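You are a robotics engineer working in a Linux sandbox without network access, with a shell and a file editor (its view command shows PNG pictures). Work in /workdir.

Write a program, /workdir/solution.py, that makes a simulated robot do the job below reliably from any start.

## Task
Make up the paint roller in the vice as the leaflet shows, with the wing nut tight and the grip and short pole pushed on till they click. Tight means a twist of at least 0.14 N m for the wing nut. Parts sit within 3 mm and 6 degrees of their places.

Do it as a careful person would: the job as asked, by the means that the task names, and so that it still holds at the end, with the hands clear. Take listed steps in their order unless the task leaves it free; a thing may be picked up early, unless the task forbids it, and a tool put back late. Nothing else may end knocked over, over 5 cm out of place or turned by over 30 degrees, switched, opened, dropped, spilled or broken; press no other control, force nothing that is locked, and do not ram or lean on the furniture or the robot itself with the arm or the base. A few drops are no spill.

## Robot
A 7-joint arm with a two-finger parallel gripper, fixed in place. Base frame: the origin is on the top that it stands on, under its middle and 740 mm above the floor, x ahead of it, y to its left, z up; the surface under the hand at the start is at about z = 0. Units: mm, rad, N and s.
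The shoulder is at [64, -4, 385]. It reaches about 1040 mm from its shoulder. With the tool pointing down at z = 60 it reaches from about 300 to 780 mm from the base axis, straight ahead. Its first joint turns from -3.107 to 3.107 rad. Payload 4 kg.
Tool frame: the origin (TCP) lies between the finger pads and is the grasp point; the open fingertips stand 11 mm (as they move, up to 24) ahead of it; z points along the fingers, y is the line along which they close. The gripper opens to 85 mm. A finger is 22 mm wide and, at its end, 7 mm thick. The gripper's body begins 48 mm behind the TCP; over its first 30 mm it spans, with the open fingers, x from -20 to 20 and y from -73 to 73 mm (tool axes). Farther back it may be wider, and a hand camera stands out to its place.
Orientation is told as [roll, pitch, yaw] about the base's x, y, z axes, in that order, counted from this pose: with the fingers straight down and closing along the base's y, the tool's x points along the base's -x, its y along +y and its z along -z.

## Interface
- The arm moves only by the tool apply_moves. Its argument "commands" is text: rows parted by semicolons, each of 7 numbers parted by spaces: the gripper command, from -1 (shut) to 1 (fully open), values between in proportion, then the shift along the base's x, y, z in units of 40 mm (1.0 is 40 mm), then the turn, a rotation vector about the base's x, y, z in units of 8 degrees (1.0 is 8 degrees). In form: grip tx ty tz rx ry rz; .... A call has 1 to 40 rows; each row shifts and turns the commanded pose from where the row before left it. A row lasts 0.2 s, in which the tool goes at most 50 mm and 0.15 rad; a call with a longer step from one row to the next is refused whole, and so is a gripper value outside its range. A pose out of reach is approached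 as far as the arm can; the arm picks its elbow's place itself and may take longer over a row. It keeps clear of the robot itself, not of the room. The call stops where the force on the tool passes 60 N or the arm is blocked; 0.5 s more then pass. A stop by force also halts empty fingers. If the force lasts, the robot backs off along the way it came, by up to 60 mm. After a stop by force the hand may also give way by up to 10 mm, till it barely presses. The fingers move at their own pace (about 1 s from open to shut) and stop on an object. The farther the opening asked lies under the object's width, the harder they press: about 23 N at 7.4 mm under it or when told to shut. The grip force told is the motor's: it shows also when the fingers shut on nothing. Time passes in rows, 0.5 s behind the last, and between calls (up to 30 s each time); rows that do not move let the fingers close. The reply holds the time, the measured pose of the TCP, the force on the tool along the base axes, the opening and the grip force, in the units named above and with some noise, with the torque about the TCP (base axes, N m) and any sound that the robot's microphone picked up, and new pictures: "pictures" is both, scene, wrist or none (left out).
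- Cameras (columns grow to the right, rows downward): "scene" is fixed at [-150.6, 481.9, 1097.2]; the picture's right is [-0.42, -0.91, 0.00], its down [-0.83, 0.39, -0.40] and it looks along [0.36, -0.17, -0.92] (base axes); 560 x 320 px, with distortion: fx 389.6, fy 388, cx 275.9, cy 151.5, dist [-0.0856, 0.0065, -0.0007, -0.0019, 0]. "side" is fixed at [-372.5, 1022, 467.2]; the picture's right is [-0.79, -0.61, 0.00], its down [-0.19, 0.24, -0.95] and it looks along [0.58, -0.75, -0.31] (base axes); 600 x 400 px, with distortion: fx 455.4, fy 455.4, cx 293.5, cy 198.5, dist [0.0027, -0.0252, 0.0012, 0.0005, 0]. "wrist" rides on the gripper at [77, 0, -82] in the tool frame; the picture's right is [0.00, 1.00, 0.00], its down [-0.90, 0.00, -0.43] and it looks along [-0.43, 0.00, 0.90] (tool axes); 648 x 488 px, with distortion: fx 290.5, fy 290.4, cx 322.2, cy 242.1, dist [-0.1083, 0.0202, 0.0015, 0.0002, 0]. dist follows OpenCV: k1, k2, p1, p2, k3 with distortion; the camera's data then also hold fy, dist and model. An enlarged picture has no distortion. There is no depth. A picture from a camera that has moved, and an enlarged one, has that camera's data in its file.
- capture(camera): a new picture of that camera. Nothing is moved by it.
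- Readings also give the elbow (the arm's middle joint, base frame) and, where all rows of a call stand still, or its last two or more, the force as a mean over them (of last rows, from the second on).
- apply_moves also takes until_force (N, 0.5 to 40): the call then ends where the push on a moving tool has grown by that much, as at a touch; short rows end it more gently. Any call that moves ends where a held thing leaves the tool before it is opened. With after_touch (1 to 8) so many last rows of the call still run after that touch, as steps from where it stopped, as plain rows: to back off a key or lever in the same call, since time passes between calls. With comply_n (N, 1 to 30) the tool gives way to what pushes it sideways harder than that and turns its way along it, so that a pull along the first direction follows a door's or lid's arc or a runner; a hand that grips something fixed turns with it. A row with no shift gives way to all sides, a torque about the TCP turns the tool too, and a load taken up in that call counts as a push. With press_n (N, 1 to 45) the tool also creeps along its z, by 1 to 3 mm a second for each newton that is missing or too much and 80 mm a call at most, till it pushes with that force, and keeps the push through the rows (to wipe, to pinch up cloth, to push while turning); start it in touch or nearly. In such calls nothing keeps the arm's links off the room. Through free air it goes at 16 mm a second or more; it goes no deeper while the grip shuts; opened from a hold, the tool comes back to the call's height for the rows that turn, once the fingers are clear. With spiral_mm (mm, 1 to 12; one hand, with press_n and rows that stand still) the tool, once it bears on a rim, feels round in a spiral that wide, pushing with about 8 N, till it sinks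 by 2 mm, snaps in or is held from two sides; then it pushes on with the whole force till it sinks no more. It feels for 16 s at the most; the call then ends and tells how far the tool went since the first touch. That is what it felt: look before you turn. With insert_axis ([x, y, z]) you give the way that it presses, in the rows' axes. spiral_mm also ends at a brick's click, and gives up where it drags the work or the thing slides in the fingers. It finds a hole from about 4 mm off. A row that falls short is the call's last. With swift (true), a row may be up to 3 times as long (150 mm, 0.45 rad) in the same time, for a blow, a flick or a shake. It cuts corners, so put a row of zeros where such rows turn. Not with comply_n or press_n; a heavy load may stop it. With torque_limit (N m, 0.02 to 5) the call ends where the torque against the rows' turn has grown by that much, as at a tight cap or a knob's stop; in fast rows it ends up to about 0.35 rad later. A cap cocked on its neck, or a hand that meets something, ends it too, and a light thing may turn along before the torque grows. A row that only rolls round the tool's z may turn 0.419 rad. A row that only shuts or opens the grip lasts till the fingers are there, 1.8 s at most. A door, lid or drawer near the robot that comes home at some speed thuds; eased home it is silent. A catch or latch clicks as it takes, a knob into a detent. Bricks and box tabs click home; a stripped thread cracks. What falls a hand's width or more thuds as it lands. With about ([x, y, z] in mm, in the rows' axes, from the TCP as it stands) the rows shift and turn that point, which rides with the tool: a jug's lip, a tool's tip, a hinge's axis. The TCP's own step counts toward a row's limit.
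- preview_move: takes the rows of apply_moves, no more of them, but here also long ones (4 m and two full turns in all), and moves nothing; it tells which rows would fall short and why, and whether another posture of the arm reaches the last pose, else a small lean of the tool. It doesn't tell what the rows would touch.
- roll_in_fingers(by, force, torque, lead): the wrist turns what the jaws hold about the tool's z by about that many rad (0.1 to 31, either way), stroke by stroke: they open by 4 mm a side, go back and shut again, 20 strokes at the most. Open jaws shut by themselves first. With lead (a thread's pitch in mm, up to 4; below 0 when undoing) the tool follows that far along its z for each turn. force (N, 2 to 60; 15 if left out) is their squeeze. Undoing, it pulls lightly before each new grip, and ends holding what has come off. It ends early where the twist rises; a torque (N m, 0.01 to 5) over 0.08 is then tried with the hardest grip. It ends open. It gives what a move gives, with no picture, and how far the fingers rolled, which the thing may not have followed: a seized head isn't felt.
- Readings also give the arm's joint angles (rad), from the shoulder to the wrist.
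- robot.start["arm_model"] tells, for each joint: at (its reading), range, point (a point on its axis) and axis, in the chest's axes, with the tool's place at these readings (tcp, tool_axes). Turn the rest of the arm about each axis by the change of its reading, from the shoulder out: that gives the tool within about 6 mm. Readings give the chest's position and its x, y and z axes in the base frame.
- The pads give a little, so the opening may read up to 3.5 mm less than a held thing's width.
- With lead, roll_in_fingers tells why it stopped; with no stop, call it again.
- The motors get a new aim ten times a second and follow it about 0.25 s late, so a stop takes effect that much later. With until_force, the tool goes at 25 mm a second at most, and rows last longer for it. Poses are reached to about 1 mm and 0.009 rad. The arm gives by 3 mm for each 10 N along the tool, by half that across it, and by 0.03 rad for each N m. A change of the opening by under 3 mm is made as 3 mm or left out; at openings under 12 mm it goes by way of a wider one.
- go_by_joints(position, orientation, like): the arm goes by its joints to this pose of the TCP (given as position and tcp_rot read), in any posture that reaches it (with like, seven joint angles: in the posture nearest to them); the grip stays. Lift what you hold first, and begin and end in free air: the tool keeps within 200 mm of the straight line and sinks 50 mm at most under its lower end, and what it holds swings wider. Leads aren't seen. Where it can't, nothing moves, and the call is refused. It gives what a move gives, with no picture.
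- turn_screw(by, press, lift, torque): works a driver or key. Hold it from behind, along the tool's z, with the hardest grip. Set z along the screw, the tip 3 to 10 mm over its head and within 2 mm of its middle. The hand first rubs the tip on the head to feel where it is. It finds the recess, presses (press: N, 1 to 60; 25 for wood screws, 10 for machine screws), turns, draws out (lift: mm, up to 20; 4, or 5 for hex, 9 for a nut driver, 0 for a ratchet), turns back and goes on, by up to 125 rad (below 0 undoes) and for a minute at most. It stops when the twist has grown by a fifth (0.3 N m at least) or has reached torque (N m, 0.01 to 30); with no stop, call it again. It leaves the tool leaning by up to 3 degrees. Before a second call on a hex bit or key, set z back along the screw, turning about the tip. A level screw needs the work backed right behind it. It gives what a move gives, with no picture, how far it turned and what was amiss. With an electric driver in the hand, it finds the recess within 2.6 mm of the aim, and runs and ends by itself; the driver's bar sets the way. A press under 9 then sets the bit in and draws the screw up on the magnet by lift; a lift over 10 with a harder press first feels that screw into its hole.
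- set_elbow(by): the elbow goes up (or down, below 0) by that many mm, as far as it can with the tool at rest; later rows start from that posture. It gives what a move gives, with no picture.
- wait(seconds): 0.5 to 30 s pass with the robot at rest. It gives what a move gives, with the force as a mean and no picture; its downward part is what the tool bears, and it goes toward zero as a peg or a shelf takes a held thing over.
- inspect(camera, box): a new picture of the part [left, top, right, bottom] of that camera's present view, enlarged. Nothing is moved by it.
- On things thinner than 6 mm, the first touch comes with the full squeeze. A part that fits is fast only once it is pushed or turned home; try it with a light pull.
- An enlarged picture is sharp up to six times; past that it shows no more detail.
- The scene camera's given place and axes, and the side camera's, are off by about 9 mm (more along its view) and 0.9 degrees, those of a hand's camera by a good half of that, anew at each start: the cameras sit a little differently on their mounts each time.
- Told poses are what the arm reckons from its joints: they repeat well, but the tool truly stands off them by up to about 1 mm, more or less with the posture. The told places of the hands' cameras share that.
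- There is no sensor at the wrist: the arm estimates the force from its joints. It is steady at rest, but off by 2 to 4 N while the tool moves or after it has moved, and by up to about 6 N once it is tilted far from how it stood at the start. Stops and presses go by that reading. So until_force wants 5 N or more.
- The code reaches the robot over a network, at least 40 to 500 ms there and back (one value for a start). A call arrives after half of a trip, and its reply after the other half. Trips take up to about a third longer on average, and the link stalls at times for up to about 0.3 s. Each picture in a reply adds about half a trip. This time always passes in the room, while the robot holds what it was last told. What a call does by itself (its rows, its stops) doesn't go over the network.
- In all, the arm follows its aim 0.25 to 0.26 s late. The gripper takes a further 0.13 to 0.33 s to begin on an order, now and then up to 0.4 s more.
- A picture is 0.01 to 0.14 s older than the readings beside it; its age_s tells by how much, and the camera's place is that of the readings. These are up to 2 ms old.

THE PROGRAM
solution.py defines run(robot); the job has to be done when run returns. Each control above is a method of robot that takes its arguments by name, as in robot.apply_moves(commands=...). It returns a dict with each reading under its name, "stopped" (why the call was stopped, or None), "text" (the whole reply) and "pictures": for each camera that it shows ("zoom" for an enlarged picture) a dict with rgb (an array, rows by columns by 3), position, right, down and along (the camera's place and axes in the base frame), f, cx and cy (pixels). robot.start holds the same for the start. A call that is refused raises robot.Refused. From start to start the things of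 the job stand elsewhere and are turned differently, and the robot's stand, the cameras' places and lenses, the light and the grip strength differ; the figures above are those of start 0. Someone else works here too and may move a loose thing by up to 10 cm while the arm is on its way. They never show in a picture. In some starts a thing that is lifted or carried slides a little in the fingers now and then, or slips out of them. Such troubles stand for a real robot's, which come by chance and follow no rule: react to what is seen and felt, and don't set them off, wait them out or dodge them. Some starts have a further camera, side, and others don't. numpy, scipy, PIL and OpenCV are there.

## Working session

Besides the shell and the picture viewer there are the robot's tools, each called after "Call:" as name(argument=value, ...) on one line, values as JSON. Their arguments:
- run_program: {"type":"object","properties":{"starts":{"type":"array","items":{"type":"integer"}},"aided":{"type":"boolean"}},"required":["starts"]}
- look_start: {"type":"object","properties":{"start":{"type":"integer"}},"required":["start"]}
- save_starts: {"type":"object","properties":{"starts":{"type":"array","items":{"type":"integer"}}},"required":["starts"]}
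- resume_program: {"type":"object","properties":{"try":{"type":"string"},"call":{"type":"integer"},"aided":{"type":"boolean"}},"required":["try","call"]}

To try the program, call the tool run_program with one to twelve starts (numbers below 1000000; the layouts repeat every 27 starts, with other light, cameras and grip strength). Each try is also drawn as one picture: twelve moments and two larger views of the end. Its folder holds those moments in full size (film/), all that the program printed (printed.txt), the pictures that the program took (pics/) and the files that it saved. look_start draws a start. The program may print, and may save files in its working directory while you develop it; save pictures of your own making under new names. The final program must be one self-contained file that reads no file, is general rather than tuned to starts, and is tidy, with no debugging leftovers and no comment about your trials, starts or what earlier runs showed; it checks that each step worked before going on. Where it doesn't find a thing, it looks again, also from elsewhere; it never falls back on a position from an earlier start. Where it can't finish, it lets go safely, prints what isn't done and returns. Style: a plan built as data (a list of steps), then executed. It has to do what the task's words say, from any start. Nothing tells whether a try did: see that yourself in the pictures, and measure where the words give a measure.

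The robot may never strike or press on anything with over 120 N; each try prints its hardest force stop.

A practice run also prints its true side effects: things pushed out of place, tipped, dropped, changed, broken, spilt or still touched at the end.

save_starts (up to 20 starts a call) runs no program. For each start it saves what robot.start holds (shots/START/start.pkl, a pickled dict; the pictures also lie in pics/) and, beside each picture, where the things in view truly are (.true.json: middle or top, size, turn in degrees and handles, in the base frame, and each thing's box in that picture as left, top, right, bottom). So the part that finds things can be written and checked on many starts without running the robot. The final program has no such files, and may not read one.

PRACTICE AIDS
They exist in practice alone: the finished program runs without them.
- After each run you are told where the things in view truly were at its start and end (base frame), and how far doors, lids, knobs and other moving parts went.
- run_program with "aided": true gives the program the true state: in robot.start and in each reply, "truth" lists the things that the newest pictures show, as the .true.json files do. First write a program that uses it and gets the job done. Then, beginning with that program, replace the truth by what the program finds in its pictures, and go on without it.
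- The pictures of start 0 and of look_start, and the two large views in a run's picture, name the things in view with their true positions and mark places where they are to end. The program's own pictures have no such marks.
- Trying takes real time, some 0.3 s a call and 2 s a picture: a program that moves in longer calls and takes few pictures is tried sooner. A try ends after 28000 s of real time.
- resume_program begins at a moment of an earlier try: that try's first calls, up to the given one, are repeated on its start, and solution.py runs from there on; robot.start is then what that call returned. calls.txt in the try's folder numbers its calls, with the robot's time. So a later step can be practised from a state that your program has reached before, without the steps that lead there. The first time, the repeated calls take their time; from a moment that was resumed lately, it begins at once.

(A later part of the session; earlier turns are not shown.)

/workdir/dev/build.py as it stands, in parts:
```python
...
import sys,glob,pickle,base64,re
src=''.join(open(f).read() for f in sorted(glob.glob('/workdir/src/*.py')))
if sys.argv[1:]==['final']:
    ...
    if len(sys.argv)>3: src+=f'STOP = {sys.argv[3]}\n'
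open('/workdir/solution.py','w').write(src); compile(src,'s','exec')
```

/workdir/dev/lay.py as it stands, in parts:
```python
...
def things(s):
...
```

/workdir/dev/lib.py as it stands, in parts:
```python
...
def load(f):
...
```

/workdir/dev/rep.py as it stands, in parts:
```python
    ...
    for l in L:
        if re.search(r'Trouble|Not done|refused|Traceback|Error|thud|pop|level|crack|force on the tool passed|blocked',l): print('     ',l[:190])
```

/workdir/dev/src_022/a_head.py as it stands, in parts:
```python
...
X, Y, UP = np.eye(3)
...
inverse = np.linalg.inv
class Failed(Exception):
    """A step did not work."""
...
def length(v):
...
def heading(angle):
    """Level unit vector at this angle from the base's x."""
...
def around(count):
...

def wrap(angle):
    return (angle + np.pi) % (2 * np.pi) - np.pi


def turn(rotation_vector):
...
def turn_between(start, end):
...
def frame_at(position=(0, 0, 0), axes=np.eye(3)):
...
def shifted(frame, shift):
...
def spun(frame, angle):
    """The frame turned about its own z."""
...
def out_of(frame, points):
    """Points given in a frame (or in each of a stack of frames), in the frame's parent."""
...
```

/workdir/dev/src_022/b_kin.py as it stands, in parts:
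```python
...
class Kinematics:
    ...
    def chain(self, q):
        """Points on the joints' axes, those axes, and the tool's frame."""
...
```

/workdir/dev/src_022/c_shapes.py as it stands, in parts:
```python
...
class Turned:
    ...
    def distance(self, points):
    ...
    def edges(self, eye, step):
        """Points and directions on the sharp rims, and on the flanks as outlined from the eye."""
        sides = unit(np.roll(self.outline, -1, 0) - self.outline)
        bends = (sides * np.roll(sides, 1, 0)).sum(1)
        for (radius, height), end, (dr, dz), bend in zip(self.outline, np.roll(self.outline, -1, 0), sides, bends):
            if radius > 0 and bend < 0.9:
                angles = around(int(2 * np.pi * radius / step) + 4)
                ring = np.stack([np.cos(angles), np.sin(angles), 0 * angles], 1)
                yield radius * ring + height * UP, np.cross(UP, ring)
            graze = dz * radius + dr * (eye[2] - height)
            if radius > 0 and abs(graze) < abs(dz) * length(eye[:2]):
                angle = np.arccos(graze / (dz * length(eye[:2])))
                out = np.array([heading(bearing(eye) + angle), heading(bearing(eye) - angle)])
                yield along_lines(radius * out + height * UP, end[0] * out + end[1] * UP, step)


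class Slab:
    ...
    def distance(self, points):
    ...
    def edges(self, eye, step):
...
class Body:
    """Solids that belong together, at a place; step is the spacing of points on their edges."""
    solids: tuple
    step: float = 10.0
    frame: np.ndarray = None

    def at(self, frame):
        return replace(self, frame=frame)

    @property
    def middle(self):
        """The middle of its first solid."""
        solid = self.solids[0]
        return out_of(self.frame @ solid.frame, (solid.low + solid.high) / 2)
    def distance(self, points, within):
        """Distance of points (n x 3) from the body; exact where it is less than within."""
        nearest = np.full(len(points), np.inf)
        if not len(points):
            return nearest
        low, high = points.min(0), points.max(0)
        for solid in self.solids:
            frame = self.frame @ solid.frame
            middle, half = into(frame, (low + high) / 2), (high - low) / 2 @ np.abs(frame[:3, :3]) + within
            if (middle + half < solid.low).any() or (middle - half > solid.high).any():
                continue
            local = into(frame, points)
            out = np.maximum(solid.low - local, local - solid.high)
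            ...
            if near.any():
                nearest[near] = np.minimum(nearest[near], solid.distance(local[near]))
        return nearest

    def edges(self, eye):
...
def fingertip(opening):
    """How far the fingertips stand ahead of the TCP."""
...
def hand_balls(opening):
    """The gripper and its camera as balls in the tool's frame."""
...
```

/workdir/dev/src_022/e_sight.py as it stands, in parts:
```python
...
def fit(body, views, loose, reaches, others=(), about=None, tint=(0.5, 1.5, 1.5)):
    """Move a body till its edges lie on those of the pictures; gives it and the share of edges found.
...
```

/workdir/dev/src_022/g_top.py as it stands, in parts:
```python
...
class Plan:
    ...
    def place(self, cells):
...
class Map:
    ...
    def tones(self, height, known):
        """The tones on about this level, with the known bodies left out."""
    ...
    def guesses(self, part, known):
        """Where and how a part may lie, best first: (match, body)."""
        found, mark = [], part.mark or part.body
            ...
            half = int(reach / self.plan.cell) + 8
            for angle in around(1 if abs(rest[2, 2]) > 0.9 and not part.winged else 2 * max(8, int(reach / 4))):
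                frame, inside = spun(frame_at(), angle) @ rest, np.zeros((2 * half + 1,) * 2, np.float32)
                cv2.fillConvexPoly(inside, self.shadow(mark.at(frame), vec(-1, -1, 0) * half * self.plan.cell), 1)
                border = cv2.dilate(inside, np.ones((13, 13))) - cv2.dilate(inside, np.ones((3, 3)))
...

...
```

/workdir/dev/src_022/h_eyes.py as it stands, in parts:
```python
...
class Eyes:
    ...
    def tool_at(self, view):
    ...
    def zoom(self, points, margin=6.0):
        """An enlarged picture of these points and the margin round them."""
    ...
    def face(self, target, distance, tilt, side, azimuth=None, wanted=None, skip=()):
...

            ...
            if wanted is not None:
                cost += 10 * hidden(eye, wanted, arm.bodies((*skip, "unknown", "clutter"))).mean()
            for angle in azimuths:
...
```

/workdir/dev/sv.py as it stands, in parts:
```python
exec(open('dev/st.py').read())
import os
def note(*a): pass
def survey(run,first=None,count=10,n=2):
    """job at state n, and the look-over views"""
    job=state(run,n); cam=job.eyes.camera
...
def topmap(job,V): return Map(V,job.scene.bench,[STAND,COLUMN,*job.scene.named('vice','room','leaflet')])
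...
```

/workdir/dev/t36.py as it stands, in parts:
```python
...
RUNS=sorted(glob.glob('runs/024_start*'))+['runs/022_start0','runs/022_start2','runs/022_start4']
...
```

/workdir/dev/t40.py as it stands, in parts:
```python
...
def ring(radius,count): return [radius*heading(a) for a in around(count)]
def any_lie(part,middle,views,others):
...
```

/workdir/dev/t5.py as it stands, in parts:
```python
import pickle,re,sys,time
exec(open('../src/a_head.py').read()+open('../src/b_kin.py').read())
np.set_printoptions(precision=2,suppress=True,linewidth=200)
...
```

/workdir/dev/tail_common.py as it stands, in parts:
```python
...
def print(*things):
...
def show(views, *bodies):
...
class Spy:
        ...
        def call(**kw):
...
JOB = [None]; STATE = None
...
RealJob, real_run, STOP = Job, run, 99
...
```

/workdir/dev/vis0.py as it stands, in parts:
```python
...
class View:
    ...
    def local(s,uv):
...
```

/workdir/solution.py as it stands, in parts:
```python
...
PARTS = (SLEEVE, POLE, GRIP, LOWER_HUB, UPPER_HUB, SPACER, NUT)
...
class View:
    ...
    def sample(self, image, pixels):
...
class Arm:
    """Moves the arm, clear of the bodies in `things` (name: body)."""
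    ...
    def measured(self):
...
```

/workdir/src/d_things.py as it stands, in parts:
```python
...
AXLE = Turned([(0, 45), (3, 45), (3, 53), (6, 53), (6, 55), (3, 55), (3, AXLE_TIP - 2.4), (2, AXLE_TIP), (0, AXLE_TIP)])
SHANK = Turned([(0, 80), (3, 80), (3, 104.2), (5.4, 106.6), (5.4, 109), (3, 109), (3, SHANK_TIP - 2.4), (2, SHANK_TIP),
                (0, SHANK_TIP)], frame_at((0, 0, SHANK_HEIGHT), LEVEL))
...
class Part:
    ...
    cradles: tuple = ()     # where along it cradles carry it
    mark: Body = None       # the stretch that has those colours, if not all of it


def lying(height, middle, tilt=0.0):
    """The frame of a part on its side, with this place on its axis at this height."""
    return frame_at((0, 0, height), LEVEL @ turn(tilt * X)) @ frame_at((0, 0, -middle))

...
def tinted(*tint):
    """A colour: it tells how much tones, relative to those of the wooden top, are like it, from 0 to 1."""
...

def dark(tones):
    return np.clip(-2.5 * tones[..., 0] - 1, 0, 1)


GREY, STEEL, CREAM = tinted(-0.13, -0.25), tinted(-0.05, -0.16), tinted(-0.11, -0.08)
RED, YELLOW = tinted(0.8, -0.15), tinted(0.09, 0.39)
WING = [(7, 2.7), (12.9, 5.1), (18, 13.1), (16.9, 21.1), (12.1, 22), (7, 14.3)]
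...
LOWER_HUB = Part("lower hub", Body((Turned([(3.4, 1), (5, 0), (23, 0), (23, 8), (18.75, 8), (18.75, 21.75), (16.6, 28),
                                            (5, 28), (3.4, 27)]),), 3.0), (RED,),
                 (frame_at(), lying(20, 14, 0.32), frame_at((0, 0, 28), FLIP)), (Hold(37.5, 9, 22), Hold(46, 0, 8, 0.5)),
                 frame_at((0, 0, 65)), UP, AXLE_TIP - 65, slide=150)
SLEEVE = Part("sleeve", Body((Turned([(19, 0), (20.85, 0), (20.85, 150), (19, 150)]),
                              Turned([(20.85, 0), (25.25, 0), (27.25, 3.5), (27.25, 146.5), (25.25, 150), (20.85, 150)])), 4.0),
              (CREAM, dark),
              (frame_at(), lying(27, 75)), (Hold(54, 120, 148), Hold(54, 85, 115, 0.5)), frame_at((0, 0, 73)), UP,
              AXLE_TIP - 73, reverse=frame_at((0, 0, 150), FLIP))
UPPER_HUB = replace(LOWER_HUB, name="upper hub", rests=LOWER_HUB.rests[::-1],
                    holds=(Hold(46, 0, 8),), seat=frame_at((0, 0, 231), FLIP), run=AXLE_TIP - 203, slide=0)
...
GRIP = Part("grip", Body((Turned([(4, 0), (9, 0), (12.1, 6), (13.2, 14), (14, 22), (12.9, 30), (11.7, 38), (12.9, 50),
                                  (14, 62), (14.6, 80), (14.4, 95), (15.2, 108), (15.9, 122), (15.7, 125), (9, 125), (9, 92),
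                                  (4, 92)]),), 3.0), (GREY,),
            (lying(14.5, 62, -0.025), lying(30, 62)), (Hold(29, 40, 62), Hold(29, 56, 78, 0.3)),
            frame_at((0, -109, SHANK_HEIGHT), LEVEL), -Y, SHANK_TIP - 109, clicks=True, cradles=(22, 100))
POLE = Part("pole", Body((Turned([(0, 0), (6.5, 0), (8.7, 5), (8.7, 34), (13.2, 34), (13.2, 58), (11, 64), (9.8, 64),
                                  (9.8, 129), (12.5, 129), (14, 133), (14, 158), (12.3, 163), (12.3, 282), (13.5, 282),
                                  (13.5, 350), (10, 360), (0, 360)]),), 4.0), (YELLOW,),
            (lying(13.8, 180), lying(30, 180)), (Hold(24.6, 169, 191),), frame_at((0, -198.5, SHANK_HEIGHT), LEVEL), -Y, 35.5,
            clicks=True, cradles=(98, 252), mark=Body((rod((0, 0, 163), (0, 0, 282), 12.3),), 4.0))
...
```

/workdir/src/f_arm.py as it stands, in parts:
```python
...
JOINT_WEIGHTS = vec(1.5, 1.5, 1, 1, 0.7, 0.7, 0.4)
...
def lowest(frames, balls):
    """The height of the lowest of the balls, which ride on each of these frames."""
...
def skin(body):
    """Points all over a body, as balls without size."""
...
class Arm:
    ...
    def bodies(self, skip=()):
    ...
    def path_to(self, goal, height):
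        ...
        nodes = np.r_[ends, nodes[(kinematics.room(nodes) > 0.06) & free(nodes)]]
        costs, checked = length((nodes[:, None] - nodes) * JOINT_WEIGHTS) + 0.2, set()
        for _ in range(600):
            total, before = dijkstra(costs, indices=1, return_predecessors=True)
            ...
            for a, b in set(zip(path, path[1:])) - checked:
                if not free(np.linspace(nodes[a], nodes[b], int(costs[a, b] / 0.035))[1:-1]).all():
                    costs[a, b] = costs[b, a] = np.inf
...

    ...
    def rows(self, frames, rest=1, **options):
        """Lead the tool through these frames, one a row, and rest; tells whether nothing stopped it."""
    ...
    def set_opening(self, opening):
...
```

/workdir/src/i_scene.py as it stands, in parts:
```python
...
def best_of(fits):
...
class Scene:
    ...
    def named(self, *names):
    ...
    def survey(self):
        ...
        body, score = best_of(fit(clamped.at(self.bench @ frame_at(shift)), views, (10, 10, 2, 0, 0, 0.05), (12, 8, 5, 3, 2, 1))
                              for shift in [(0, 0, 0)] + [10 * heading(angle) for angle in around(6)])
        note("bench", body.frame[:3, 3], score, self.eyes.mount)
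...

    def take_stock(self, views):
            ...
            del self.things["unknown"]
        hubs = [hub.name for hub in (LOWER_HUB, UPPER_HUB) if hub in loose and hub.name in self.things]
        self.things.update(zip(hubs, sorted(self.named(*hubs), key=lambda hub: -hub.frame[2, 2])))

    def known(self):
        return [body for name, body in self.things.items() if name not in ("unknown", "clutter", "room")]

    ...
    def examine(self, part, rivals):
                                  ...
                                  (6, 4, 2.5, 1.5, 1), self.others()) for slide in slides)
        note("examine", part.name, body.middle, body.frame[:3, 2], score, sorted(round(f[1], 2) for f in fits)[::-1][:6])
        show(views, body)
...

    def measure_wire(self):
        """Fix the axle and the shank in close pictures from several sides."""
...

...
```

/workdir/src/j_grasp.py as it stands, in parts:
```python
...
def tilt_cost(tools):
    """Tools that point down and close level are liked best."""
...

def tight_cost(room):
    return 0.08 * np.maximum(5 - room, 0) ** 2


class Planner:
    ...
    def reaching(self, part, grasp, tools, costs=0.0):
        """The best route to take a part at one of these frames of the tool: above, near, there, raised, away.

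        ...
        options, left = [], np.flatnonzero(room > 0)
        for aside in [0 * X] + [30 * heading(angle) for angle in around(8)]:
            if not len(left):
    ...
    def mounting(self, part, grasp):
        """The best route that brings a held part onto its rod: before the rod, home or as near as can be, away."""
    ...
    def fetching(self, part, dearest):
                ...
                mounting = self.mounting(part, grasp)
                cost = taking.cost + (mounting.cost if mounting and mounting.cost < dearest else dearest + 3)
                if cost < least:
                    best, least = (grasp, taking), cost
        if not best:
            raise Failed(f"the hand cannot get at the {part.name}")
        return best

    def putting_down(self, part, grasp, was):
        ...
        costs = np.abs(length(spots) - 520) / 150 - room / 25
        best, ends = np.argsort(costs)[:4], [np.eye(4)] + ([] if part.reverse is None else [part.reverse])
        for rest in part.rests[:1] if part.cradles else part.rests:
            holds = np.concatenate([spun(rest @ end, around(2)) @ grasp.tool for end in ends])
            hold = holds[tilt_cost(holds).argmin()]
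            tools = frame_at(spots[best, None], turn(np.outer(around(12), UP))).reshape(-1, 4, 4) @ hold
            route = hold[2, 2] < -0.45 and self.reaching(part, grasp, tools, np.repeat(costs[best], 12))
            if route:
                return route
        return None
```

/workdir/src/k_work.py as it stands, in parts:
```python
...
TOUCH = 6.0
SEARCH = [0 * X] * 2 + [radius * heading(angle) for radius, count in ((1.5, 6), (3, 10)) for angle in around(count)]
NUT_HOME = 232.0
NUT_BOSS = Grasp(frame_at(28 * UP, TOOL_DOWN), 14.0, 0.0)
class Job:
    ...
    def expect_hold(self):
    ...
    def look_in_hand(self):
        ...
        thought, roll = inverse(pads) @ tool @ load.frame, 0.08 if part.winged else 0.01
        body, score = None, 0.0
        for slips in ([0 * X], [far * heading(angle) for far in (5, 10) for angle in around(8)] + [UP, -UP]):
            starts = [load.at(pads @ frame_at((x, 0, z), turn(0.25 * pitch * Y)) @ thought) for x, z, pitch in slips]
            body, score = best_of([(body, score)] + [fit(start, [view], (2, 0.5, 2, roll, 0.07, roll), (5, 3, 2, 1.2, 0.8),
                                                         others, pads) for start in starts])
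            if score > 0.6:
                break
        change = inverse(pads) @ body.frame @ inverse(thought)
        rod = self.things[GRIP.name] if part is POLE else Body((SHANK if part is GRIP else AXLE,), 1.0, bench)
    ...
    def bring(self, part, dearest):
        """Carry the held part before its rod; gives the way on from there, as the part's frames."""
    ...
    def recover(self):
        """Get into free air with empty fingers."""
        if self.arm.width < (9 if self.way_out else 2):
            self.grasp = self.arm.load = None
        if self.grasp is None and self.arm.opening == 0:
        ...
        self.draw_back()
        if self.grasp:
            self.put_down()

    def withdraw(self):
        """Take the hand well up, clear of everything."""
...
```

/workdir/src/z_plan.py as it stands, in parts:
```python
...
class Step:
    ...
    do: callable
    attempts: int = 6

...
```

```bash
cd /workdir && cp -r src dev/src_024 && python3 - <<'EOF'
def sub(p,a,b):
    s=open(p).read(); assert s.count(a)==1,(p,a,s.count(a)); open(p,'w').write(s.replace(a,b))
# geometry helper
sub('src/a_head.py','''def wrap(angle):''','''def ring(radius, count):
    """No shift, and so many level shifts of this length."""
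    return [0 * X] + [radius * heading(angle) for angle in around(count)]


def wrap(angle):''')
sub('src/c_shapes.py','''                ring = np.stack([np.cos(angles), np.sin(angles), 0 * angles], 1)
                yield radius * ring + height * UP, np.cross(UP, ring)''','''                rim = np.stack([np.cos(angles), np.sin(angles), 0 * angles], 1)
                yield radius * rim + height * UP, np.cross(UP, rim)''')
# sleeve colours
sub('src/d_things.py','''def dark(tones):
    return np.clip(-2.5 * tones[..., 0] - 1, 0, 1)


GREY, STEEL, CREAM = tinted(-0.13, -0.25), tinted(-0.05, -0.16), tinted(-0.11, -0.08)
''','''def pale(tones):
    return np.clip(-5 * tones[..., 1:].sum(-1), 0, 1) * np.clip(2 * tones[..., 0] + 1, 0, 1)


def bored(tones):
    """How much the cells of a map are like the sleeve's end: a dark bore in a light rim."""
    light = cv2.blur(tones[..., 0], (2, 2))
    rim, bore = ([np.roll(light, shift[:2].round().astype(int), (0, 1)) for shift in ring(cells, 12)[1:]] for cells in (11.5, 6))
    middles = np.clip(3 * np.subtract(rim, bore).min(0) - 1, 0, 1.5)
    return cv2.dilate(middles, cv2.getStructuringElement(cv2.MORPH_ELLIPSE, (25, 25)))


GREY, STEEL = tinted(-0.13, -0.25), tinted(-0.05, -0.16)
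''')
sub('src/d_things.py','(CREAM, dark),','(pale, bored),')
sub('src/d_things.py','''    mark: Body = None       # the stretch that has those colours, if not all of it
''','''    mark: Body = None       # the stretch that has those colours, if not all of it

    def lies(self, rest, count):
        """The frames of a rest, turned so many ways about the vertical where that makes a difference."""
        return turned_frames(rest, 1 if abs(rest[2, 2]) > 0.9 and not self.winged else count)
'''.replace("turned_frames(rest, 1 if abs(rest[2, 2]) > 0.9 and not self.winged else count)","spun(frame_at(), around(1 if abs(rest[2, 2]) > 0.9 and not self.winged else count)) @ rest"))
sub('src/g_top.py','''            for angle in around(1 if abs(rest[2, 2]) > 0.9 and not part.winged else 2 * max(8, int(reach / 4))):
                frame, inside = spun(frame_at(), angle) @ rest, np.zeros((2 * half + 1,) * 2, np.float32)
''','''            for frame in part.lies(rest, 2 * max(8, int(reach / 4))):
                inside = np.zeros((2 * half + 1,) * 2, np.float32)
''')
# shorter paths
sub('src/f_arm.py','''        costs, checked = length((nodes[:, None] - nodes) * JOINT_WEIGHTS) + 0.2, set()
''','''        places, checked = kinematics.chain(nodes)[2][:, :3, 3], set()
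        spans = length((nodes[:, None] - nodes) * JOINT_WEIGHTS)
        costs = 0.5 * spans + length(places[:, None] - places) / 200 + 0.15
''')
sub('src/f_arm.py','int(costs[a, b] / 0.035))[1:-1]','int(6 + spans[a, b] / 0.035))[1:-1]')
sub('src/h_eyes.py','''arm.bodies((*skip, "unknown", "clutter"))).mean()''','''arm.bodies((*skip, "unknown", "clutter")), 0.13).mean()''')
# examine
sub('src/i_scene.py','''        note("examine", part.name,''','''        if len(views) == 2 and score < 0.5:
            body, score = best_of([(body, score), self.any_lie(part, body, views)])
        note("examine", part.name,''')
sub('src/i_scene.py','''    def measure_wire(self):''','''    def any_lie(self, part, rough, views):
        """The best fit near a rough one, of a part that may lie any way, also propped up on something."""
        others, fits = self.others(), [(rough, 0.0)]
        for rest in part.rests:
            lies = [part.body.at(frame) for frame in part.lies(rest, 12)]
            for lie, aside in itertools.product(lies, ring(6, 6 * (len(lies) == 1))):
                start = lie.at(shifted(lie.frame, (rough.middle - lie.middle) * (1, 1, 0) + aside))
                fits.append(fit(start, views, (6, 6, 0, 0, 0, 0.15), (8, 5, 3, 2, 1.2), others))
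        fits.sort(key=lambda fitted: -fitted[1])
        if fits[0][1] > 0.5:
            return fits[0]
        size = np.ptp(skin(rough)[:, :2], axis=0).max()
        starts = [rough] + [body for body, _ in fits[:2]]
        starts += [part.body.at(shifted(rest, rough.middle * (1, 1, 0))) for rest in part.rests if abs(rest[2, 2]) > 0.9]
        starts = [body.at(frame_at(body.middle + UP * length(tilt) * size / 2, turn(tilt)) @ shifted(body.frame, -body.middle))
                  for body in starts for tilt in ring(min(0.35, 25 / size), 6)]
        propped = best_of(fit(start, views, (5, 5, 5, 0.2, 0.2, 0.2), (8, 6, 4, 3, 2, 1.2, 1), others) for start in starts)
        return propped if propped[1] > max(0.5, fits[0][1] + 0.1) else fits[0]

    def measure_wire(self):''')
sub('src/i_scene.py','''                              for shift in [(0, 0, 0)] + [10 * heading(angle) for angle in around(6)])''','''                              for shift in ring(10, 6))''')
sub('src/j_grasp.py','''for aside in [0 * X] + [30 * heading(angle) for angle in around(8)]:''','''for aside in ring(30, 8):''')
sub('src/i_scene.py','''        hubs = [hub.name for hub in (LOWER_HUB, UPPER_HUB) if hub in loose and hub.name in self.things]
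        self.things.update(zip(hubs, sorted(self.named(*hubs), key=lambda hub: -hub.frame[2, 2])))
''','''        names = [hub.name for hub in (LOWER_HUB, UPPER_HUB) if hub in loose]
        hubs = sorted((self.things.pop(name) for name in names if name in self.things), key=lambda hub: -hub.frame[2, 2])
        self.things.update(zip(names[-1:] if hubs and hubs[0].frame[2, 2] < 0 and len(hubs) == 1 else names, hubs))
''')
EOF
grep -n 'ring' src/*.py | grep -v -E 'bearing|bring' 
```

```text
src/a_head.py:51:def ring(radius, count):
src/d_things.py:77:    rim, bore = ([np.roll(light, shift[:2].round().astype(int), (0, 1)) for shift in ring(cells, 12)[1:]] for cells in (11.5, 6))
src/d_things.py:79:    return cv2.dilate(middles, cv2.getStructuringElement(cv2.MORPH_ELLIPSE, (25, 25)))
src/i_scene.py:85:                              for shift in ring(10, 6))
src/i_scene.py:167:            for lie, aside in itertools.product(lies, ring(6, 6 * (len(lies) == 1))):
src/i_scene.py:177:                  for body in starts for tilt in ring(min(0.35, 25 / size), 6)]
src/j_grasp.py:81:        for aside in ring(30, 8):
```

```bash
cd /workdir && cat > dev/sub.py <<'EOF'
def sub(p,a,b):
    p='/workdir/src/'+p+'.py' if '/' not in p else p
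    s=open(p).read(); assert s.count(a)==1,(p,a,s.count(a)); open(p,'w').write(s.replace(a,b))
EOF
python3 - <<'EOF'
exec(open('dev/sub.py').read())
sub('j_grasp','''def tight_cost(room):''','''def setting_down(part, grasp):
    """The rests in which a part held so can be put down, the handiest first: (its rank, the tool's frame)."""
    ends = [np.eye(4)] + ([] if part.reverse is None else [part.reverse])
    for rank, rest in enumerate(part.rests[:1] if part.cradles else part.rests):
        tools = np.concatenate([spun(rest @ end, around(2)) @ grasp.tool for end in ends])
        tool = tools[tilt_cost(tools).argmin()]
        if tool[2, 2] < -0.45 and lowest(tool[None], hand_balls(grasp.width))[0] > 0:
            yield rank, tool


def tight_cost(room):''')
sub('j_grasp','''                cost = taking.cost + (mounting.cost if mounting and mounting.cost < dearest else dearest + 3)
''','''                anew = dearest + 1 + 2 * next(setting_down(part, grasp), (3,))[0]
                cost = taking.cost + (mounting.cost if mounting and mounting.cost < dearest else anew)
''')
sub('j_grasp','''        best, ends = np.argsort(costs)[:4], [np.eye(4)] + ([] if part.reverse is None else [part.reverse])
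        for rest in part.rests[:1] if part.cradles else part.rests:
            holds = np.concatenate([spun(rest @ end, around(2)) @ grasp.tool for end in ends])
            hold = holds[tilt_cost(holds).argmin()]
            tools = frame_at(spots[best, None], turn(np.outer(around(12), UP))).reshape(-1, 4, 4) @ hold
            route = hold[2, 2] < -0.45 and self.reaching(part, grasp, tools, np.repeat(costs[best], 12))
            if route:
                return route
        return None
''','''        best = np.argsort(costs)[:4]
        places = frame_at(spots[best, None], turn(np.outer(around(12), UP))).reshape(-1, 4, 4)
        for _, tool in setting_down(part, grasp):
            route = self.reaching(part, grasp, places @ tool, np.repeat(costs[best], 12))
            if route:
                return route
        return self.reaching(part, grasp, was[None] @ grasp.tool)
''')
sub('j_grasp','''        if not best:
            raise Failed(f"the hand cannot get at the {part.name}")''','''        if not best:
            self.scene.trim_clutter()
            raise Failed(f"the hand cannot get at the {part.name}")''')
sub('i_scene','''    def known(self):''','''    def trim_clutter(self):
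        """Give up some of the margin that is kept round other things."""
        for clutter in self.named("clutter"):
            self.things["clutter"] = replace(clutter, trim=min(clutter.trim + 8, 16))

    def known(self):''')
sub('c_shapes','''    """Solids that belong together, at a place; step is the spacing of points on their edges."""
    solids: tuple
    step: float = 10.0
    frame: np.ndarray = None
''','''    """Solids that belong together, at a place."""
    solids: tuple
    step: float = 10.0      # the spacing of points on their edges
    frame: np.ndarray = None
    trim: float = 0.0       # how much smaller they are taken to be
''')
sub('c_shapes','''solid.distance(local[near]))
        return nearest
''','''solid.distance(local[near]))
        return nearest + self.trim
''')
sub('k_work','''SEARCH = [0 * X] * 2 + [radius * heading(angle) for radius, count in ((1.5, 6), (3, 10)) for angle in around(count)]
''','''SEARCH = [0 * X] + [radius * heading(eighth * np.pi / 4) for radius in (1.4, 2.8) for eighth in (2, 6, 0, 4, 1, 5, 3, 7)]
''')
sub('k_work','''        body, score = None, 0.0
        for slips in ([0 * X], [far * heading(angle) for far in (5, 10) for angle in around(8)] + [UP, -UP]):
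            starts = [load.at(pads @ frame_at((x, 0, z), turn(0.25 * pitch * Y)) @ thought) for x, z, pitch in slips]
            body, score = best_of([(body, score)] + [fit(start, [view], (2, 0.5, 2, roll, 0.07, roll), (5, 3, 2, 1.2, 0.8),
                                                         others, pads) for start in starts])
            if score > 0.6:
                break
        change''','''
        def fitted(slip, give):
            start = load.at(pads @ frame_at((slip[0], 0, slip[1]), turn(slip[2] * Y)) @ thought)
            return fit(start, [view], (give, 0.5, give, roll, 0.07, roll), (5, 3, 2, 1.2, 0.8), others, pads)

        body, score = fitted(0 * X, 0.5)
        stayed = length((body.frame - tool @ load.frame)[:3, 3]) < 1.8
        if score < 0.6 or not stayed:
            slipped = best_of(fitted(slip, 2) for slip in SLIPS)
            body, score = slipped if slipped[1] > score + 0.04 or not stayed else (body, score)
        change''')
sub('k_work','''NUT_HOME = 232.0''','''SLIPS = ring(5, 8) + ring(10, 8)[1:] + [pitch * UP for pitch in (0.12, -0.12, 0.25, -0.25, 0.4, -0.4)]
NUT_HOME = 232.0''')
sub('k_work','''        if self.arm.width < (9 if self.way_out else 2):
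''','''        if self.grasp:
            self.arm.set_opening(0)
        if self.arm.width < (9 if self.way_out else 2):
''')
sub('z_plan','attempts: int = 6','attempts: int = 8')
EOF
grep -n "def look_in_hand" -A36 src/k_work.py
```

```text
102:    def look_in_hand(self):
103-        """See how the part lies in the fingers, and how far aside its rod is; tells whether the part lay as thought."""
104-        self.arm.rows([], 2)
105-        self.expect_hold()
106-        part, load, bench = self.part, self.arm.load, self.scene.bench
107-        mouth = out_of(bench @ part.seat, (0, 0, 0)) + bench[:3, :3] @ part.out * part.run
108-        view = self.eyes.zoom(np.r_[out_of(self.arm.measured, skin(load)[:, :3]), [mouth]], 12)
109-        tool = self.eyes.tool_at(view)
110-        pads, others = tool @ frame_at((0, 0, fingertip(self.grasp.width) - 8)), self.scene.others()
111-        thought, roll = inverse(pads) @ tool @ load.frame, 0.08 if part.winged else 0.01
112-
113-        def fitted(slip, give):
114-            start = load.at(pads @ frame_at((slip[0], 0, slip[1]), turn(slip[2] * Y)) @ thought)
115-            return fit(start, [view], (give, 0.5, give, roll, 0.07, roll), (5, 3, 2, 1.2, 0.8), others, pads)
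116-
117-        body, score = fitted(0 * X, 0.5)
118-        stayed = length((body.frame - tool @ load.frame)[:3, 3]) < 1.8
119-        if score < 0.6 or not stayed:
120-            slipped = best_of(fitted(slip, 2) for slip in SLIPS)
121-            body, score = slipped if slipped[1] > score + 0.04 or not stayed else (body, score)
122-        change = inverse(pads) @ body.frame @ inverse(thought)
123-        rod = self.things[GRIP.name] if part is POLE else Body((SHANK if part is GRIP else AXLE,), 1.0, bench)
124-        seen, clear = fit(rod, [view], (2, 0, 0, 0, 0, 0), (3, 2, 1), [body, *self.scene.others("wire", GRIP.name)], view.frame)
125-        self.aside = (seen.frame - rod.frame)[:3, 3] * (clear > 0.35)
126-        note("in hand", self.part.name, change[:3, 3], np.degrees(turn_between(np.eye(3), change[:3, :3])), self.aside, round(clear, 2), score)
127-        show([view], body, seen)
128-        if score < 0.3:
129-            raise Failed(f"the {part.name} does not show in the fingers as it should")
130-        self.hold(part, replace(self.grasp, tool=inverse(body.frame) @ tool))
131-        return length(change[:3, 3]) + 30 * length(turn_between(np.eye(3), change[:3, :3])) < 4
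132-
133-    def bring(self, part, dearest):
134-        """Carry the held part before its rod; gives the way on from there, as the part's frames."""
135-        for _ in range(3):
136-            route = self.planner.mounting(part, self.grasp)
137-            if not route or route.cost > dearest:
138-                raise Failed(f"the {part.name} cannot be mounted as it is held")
```

```bash
cd /workdir && python3 - <<'EOF'
exec(open('dev/sub.py').read())
s=open('src/k_work.py').read()
a=s.index('    def look_in_hand(self):'); b=s.index('    def bring(self')
s=s[:a]+'''    def in_fingers(self, view, tool):
        """The held part as a view shows it, how well, and its move from where it was thought, about the pads."""
        load, others, roll = self.arm.load, self.scene.others(), 0.08 if self.part.winged else 0.01
        pads = tool @ frame_at((0, 0, fingertip(self.grasp.width) - 8))
        thought = inverse(pads) @ tool @ load.frame

        def fitted(slip, give):
            start = load.at(pads @ frame_at((slip[0], 0, slip[1]), turn(slip[2] * Y)) @ thought)
            body, score = fit(start, [view], (give, 0.5, give, roll, 0.07, roll), (5, 3, 2, 1.2, 0.8), others, pads)
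            return body, score, inverse(pads) @ body.frame @ inverse(thought)

        firm = fitted(0 * X, 0.5)
        stayed = length(firm[2][:3, 3]) < 1.8
        if stayed and firm[1] > 0.6:
            return firm
        slipped = best_of(fitted(slip, 2) for slip in SLIPS)
        return firm if stayed and firm[1] > slipped[1] - 0.04 else slipped

    def look_in_hand(self):
        """See how the part lies in the fingers, and how far aside its rod is; tells whether the part lay as thought."""
        self.arm.rows([], 2)
        self.expect_hold()
        part, bench = self.part, self.scene.bench
        mouth = out_of(bench, part.seat[:3, 3] + part.out * part.run)
        view = self.eyes.zoom(np.r_[out_of(self.arm.measured, skin(self.arm.load)[:, :3]), [mouth]], 12)
        tool = self.eyes.tool_at(view)
        body, score, change = self.in_fingers(view, tool)
        rod = self.things[GRIP.name] if part is POLE else Body((SHANK if part is GRIP else AXLE,), 1.0, bench)
        seen, clear = fit(rod, [view], (2, 0, 0, 0, 0, 0), (3, 2, 1), [body, *self.scene.others("wire", GRIP.name)], view.frame)
        self.aside = (seen.frame - rod.frame)[:3, 3] * (clear > 0.35)
        note("in hand", self.part.name, change[:3, 3], np.degrees(turn_between(np.eye(3), change[:3, :3])), self.aside, round(clear, 2), score)
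        show([view], body, seen)
        if score < 0.3:
            raise Failed(f"the {part.name} does not show in the fingers as it should")
        self.hold(part, replace(self.grasp, tool=inverse(body.frame) @ tool))
        return length(change[:3, 3]) + 30 * length(turn_between(np.eye(3), change[:3, :3])) < 4

'''+s[b:]
open('src/k_work.py','w').write(s)
EOF
cat > dev/t41.py <<'EOF'
exec(open('dev/t36.py').read().split("if __name__")[0])
for d in RUNS[int(sys.argv[1])::2]:
    run=d.split('/')[1]
    job,V=survey(run); top=topmap(job,V); K=job.scene.named('vice','wire','leaflet')
    xy=job.things['sleeve'].middle[:2] if 'sleeve' in job.things else (432,640)
    G=top.guesses(SLEEVE,K); print(run,[(round(m,2),int(length(b.middle[:2]-xy)),int(b.middle[2])) for m,b in G[:4]],flush=True)
EOF
export OMP_NUM_THREADS=1; (timeout 560 python3 dev/t41.py 0 > dev/o1.txt &  timeout 560 python3 dev/t41.py 1 > dev/o2.txt; wait); sort dev/o1.txt dev/o2.txt | cut -c1-200
```

```text
022_start0 [(1.37, 1, 75), (0.61, 486, 27), (0.61, 486, 27), (0.54, 380, 75)]
022_start2 [(1.28, 0, 75), (0.66, 447, 27), (0.66, 447, 27), (0.59, 364, 27)]
022_start4 [(1.4, 1, 75), (0.55, 403, 75), (0.54, 408, 26), (0.54, 408, 27)]
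024_start1 [(1.33, 2, 75), (0.6, 283, 75), (0.58, 297, 26), (0.58, 297, 27)]
024_start10 [(0.65, 5, 75), (0.64, 519, 27), (0.64, 519, 27), (0.58, 573, 26)]
024_start11 [(1.29, 5, 75), (0.59, 478, 75), (0.54, 496, 27), (0.54, 496, 27)]
024_start12 [(1.35, 1, 75), (0.62, 442, 27), (0.62, 442, 27), (0.55, 333, 75)]
024_start13 [(1.28, 2, 75), (0.6, 328, 27), (0.6, 328, 27), (0.57, 225, 75)]
024_start3 [(1.39, 0, 75), (0.66, 506, 27), (0.66, 506, 27), (0.59, 455, 27)]
024_start30 [(1.36, 2, 75), (0.61, 506, 27), (0.61, 506, 27), (0.56, 399, 75)]
024_start5 [(1.36, 4, 75), (0.65, 485, 27), (0.65, 485, 27), (0.56, 485, 27)]
024_start6 [(1.37, 0, 75), (0.7, 386, 27), (0.7, 386, 27), (0.59, 386, 27)]
024_start7 [(1.3, 2, 75), (0.71, 544, 27), (0.71, 544, 27), (0.63, 545, 27)]
024_start8 [(0.82, 3, 75), (0.71, 646, 27), (0.71, 646, 27), (0.62, 531, 75)]
024_start9 [(0.89, 3, 75), (0.54, 572, 75), (0.54, 649, 27), (0.54, 649, 27)]
```

```bash
cd /workdir && sed -i 's/middles = np.clip(3 \* np.subtract(rim, bore).min(0) - 1, 0, 1.5)/middles = np.clip(4 * np.subtract(rim, bore).min(0) - 1.2, 0, 1.5)/' src/d_things.py; sed -n '360,368p' runs/024_start10/calls.txt | cut -c1-260; echo; sed -n '286,294p' runs/024_start7/calls.txt | cut -c1-260; grep -B8 -A3 'left the tool' runs/024_start7/log.txt | cut -c1-200; grep -B6 -A1 'left the tool' runs/024_start10/log.txt | cut -c1-200; grep -h 'in hand' runs/024_*/log.txt | awk '{print}' | python3 -c "
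import sys,re,numpy as np
for l in sys.stdin:
    v=[np.array(x.split(),float) for x in re.findall(r'\[([-\d. ]+)\]',l)]
    if np.linalg.norm(v[0])>2.5 or np.linalg.norm(v[1])>4: print(l.strip())"
```

```text
360 785.9 s apply_moves
361 787.6 s apply_moves
362 789.5 s apply_moves
363 790.5 s apply_moves
364 791.6 s apply_moves
365 793.6 s apply_moves
366 795.7 s go_by_joints
367 800.6 s go_by_joints
368 805.0 s go_by_joints

286 678.0 s apply_moves
287 679.9 s apply_moves
288 681.9 s apply_moves
289 683.1 s apply_moves
290 684.8 s apply_moves
291 686.9 s apply_moves
292 690.2 s go_by_joints
293 694.9 s go_by_joints
294 699.4 s go_by_joints
[811s c261] 
[811s c261] Trouble, trying to put the lower hub on the axle: the lower hub cannot be mounted as it is held.
[846s c274] take lower hub [[ 0. -0.  1.] [-0. -0.  5.]] [ 0.    0.   53.71] 2.1
[853s c280] confirm lower hub [ 49.28 517.32  14.01] [-0.27 -1.3   0.01] 0 0.84
          show 20 [ 49.28 517.32  14.01] []
[859s c289] shut 45.6 [ 0.07  0.03 -0.49] [1.16 1.88 2.99]
[862s c291] 
[862s c291] Trouble, trying to put the lower hub on the axle: the lower hub cannot be mounted as it is held.
[865s c292]     go_by_joints the held thing left the tool; the commanded pose is now the measured o None [49.0, 517.8, 86.8] [1.6, -0.3, 2.2]
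[865s c292] 
[865s c292] Trouble, trying to put the lower hub on the axle: a move ended early: the held thing left the tool; the commanded pose is now the measured one.
[873s c300]     apply_moves stopped in row 4: the force on the tool changed by as much as was aske None [50.3, 518.0, 52.2] [1.1, 0.6, 2.9]
[874s c301]     apply_moves stopped in row 4: the force on the tool changed by as much as was aske None [49.9, 519.1, 52.2] [1.3, 0.9, 2.9]
[892s c306] take lower hub [[ 0. -0.  1.] [-0. -0.  5.]] [ 0.    0.   53.71] 2.09
[927s c348] ==== step 6 put the upper hub in the sleeve t 764.9
[928s c348] take upper hub [[ 0. -0.  1.] [-0. -0. 15.]] [ 0.    0.   43.71] 2.57
[933s c354] confirm upper hub [636.73 195.55  14.1 ] [0.41 0.46 0.1 ] 0 0.85
          show 36 [636.73 195.55  14.1 ] [([636.0, 196.0, 14.0], 26.0, 180)]
[937s c363] shut 46.1 [ 0.25  0.07 -0.7 ] [-1.04  0.89  0.78]
[940s c365] bring 0.23 [573.42 133.63 230.37]
[941s c366]     go_by_joints the held thing left the tool; the commanded pose is now the measured o thud [750.1, 197.8, 276.5] [-0.5, 1.8, -7.3]
[941s c366] 
[941s c366] Trouble, trying to put the upper hub in the sleeve: a move ended early: the held thing left the tool; the commanded pose is now the measured one.
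[953s c381] take upper hub [[ 0. -0.  1.] [-0. -0. 15.]] [ 0.    0.   43.71] 1.94
[1162s c538] in hand pole [-0.01  0.14 -3.18] [ 0.03 -2.15 -0.15] [0. 0. 0.] 0.0 0.6
[930s c350] in hand sleeve [-1.59  0.45  1.94] [-0.11 -4.13 -0.02] [ 0.1  -0.06  0.  ] 0.62 0.44
[1036s c428] in hand wing nut [-1.4   0.46  2.2 ] [-0.73 -2.86 -0.42] [0.95 0.54 0.01] 0.51 0.6
```

```bash
cd /workdir && cat >> dev/tail_common.py <<'EOF'
DROPS = 0
real_hop, real_bring, TO_DROP = Arm.hop, RealJob.bring, [None, False]
def bring(self, part, dearest):
    TO_DROP[1] = True
    try: return real_bring(self, part, dearest)
    finally: TO_DROP[1] = False
def hop(self, q, frame=None, splits=3):
    if TO_DROP[0] is None:
        import random
        rng = random.Random(time.time()); TO_DROP[0] = rng.sample(DROPPABLE, DROPS); note('to drop', TO_DROP[0])
    if TO_DROP[1] and JOB[0].part.name in TO_DROP[0] and (frame is not None or np.random.random() < 0.4):
        TO_DROP[0].remove(JOB[0].part.name)
        real_hop(self, self.joints + np.random.uniform(0.1, 0.9) * (q - self.joints))
        self.call('apply_moves', commands='; '.join([f'{min(1, (self.width + 16) / 42.5 - 1):.3f} 0 0 0 0 0 0'] * 6))
        note('DROPPED', JOB[0].part.name, self.measured[:3, 3])
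        raise Failed('dropped for practice')
    real_hop(self, q, frame, splits)
Arm.hop, RealJob.bring = hop, bring
DROPPABLE = [p.name for p in PARTS]
EOF
python3 - <<'EOF'
exec(open('/workdir/dev/sub.py').read())
sub('/workdir/dev/build.py',"open('/workdir/solution.py','w')","import os\nif os.environ.get('EXTRA'): src+=os.environ['EXTRA']+'\\n'\nopen('/workdir/solution.py','w')")
sub('/workdir/dev/rep.py',"Trouble|","DROPPED|Trouble|")
EOF
export OMP_NUM_THREADS=1; (timeout 500 python3 dev/t32.py 0 6 > dev/o1.txt &  timeout 500 python3 dev/t32.py 10 16 > dev/o2.txt; wait); cat dev/o1.txt dev/o2.txt | cut -c1-250
```

```text
0 0 26s []
1 2 38s ['wing nut[184, 151] take 2.4 mount 4.3 ']
2 4 28s []
3 5 24s []
4 6 25s []
5 7 29s []
10 4 24s []
11 5 22s []
12 6 29s []
13 7 27s []
14 9 30s []
15 10 22s []
```

```bash
cd /workdir && EXTRA="DROPS = 2" python3 dev/build.py && tail -2 solution.py
```

```text
DROPPABLE = [p.name for p in PARTS]
DROPS = 2
```

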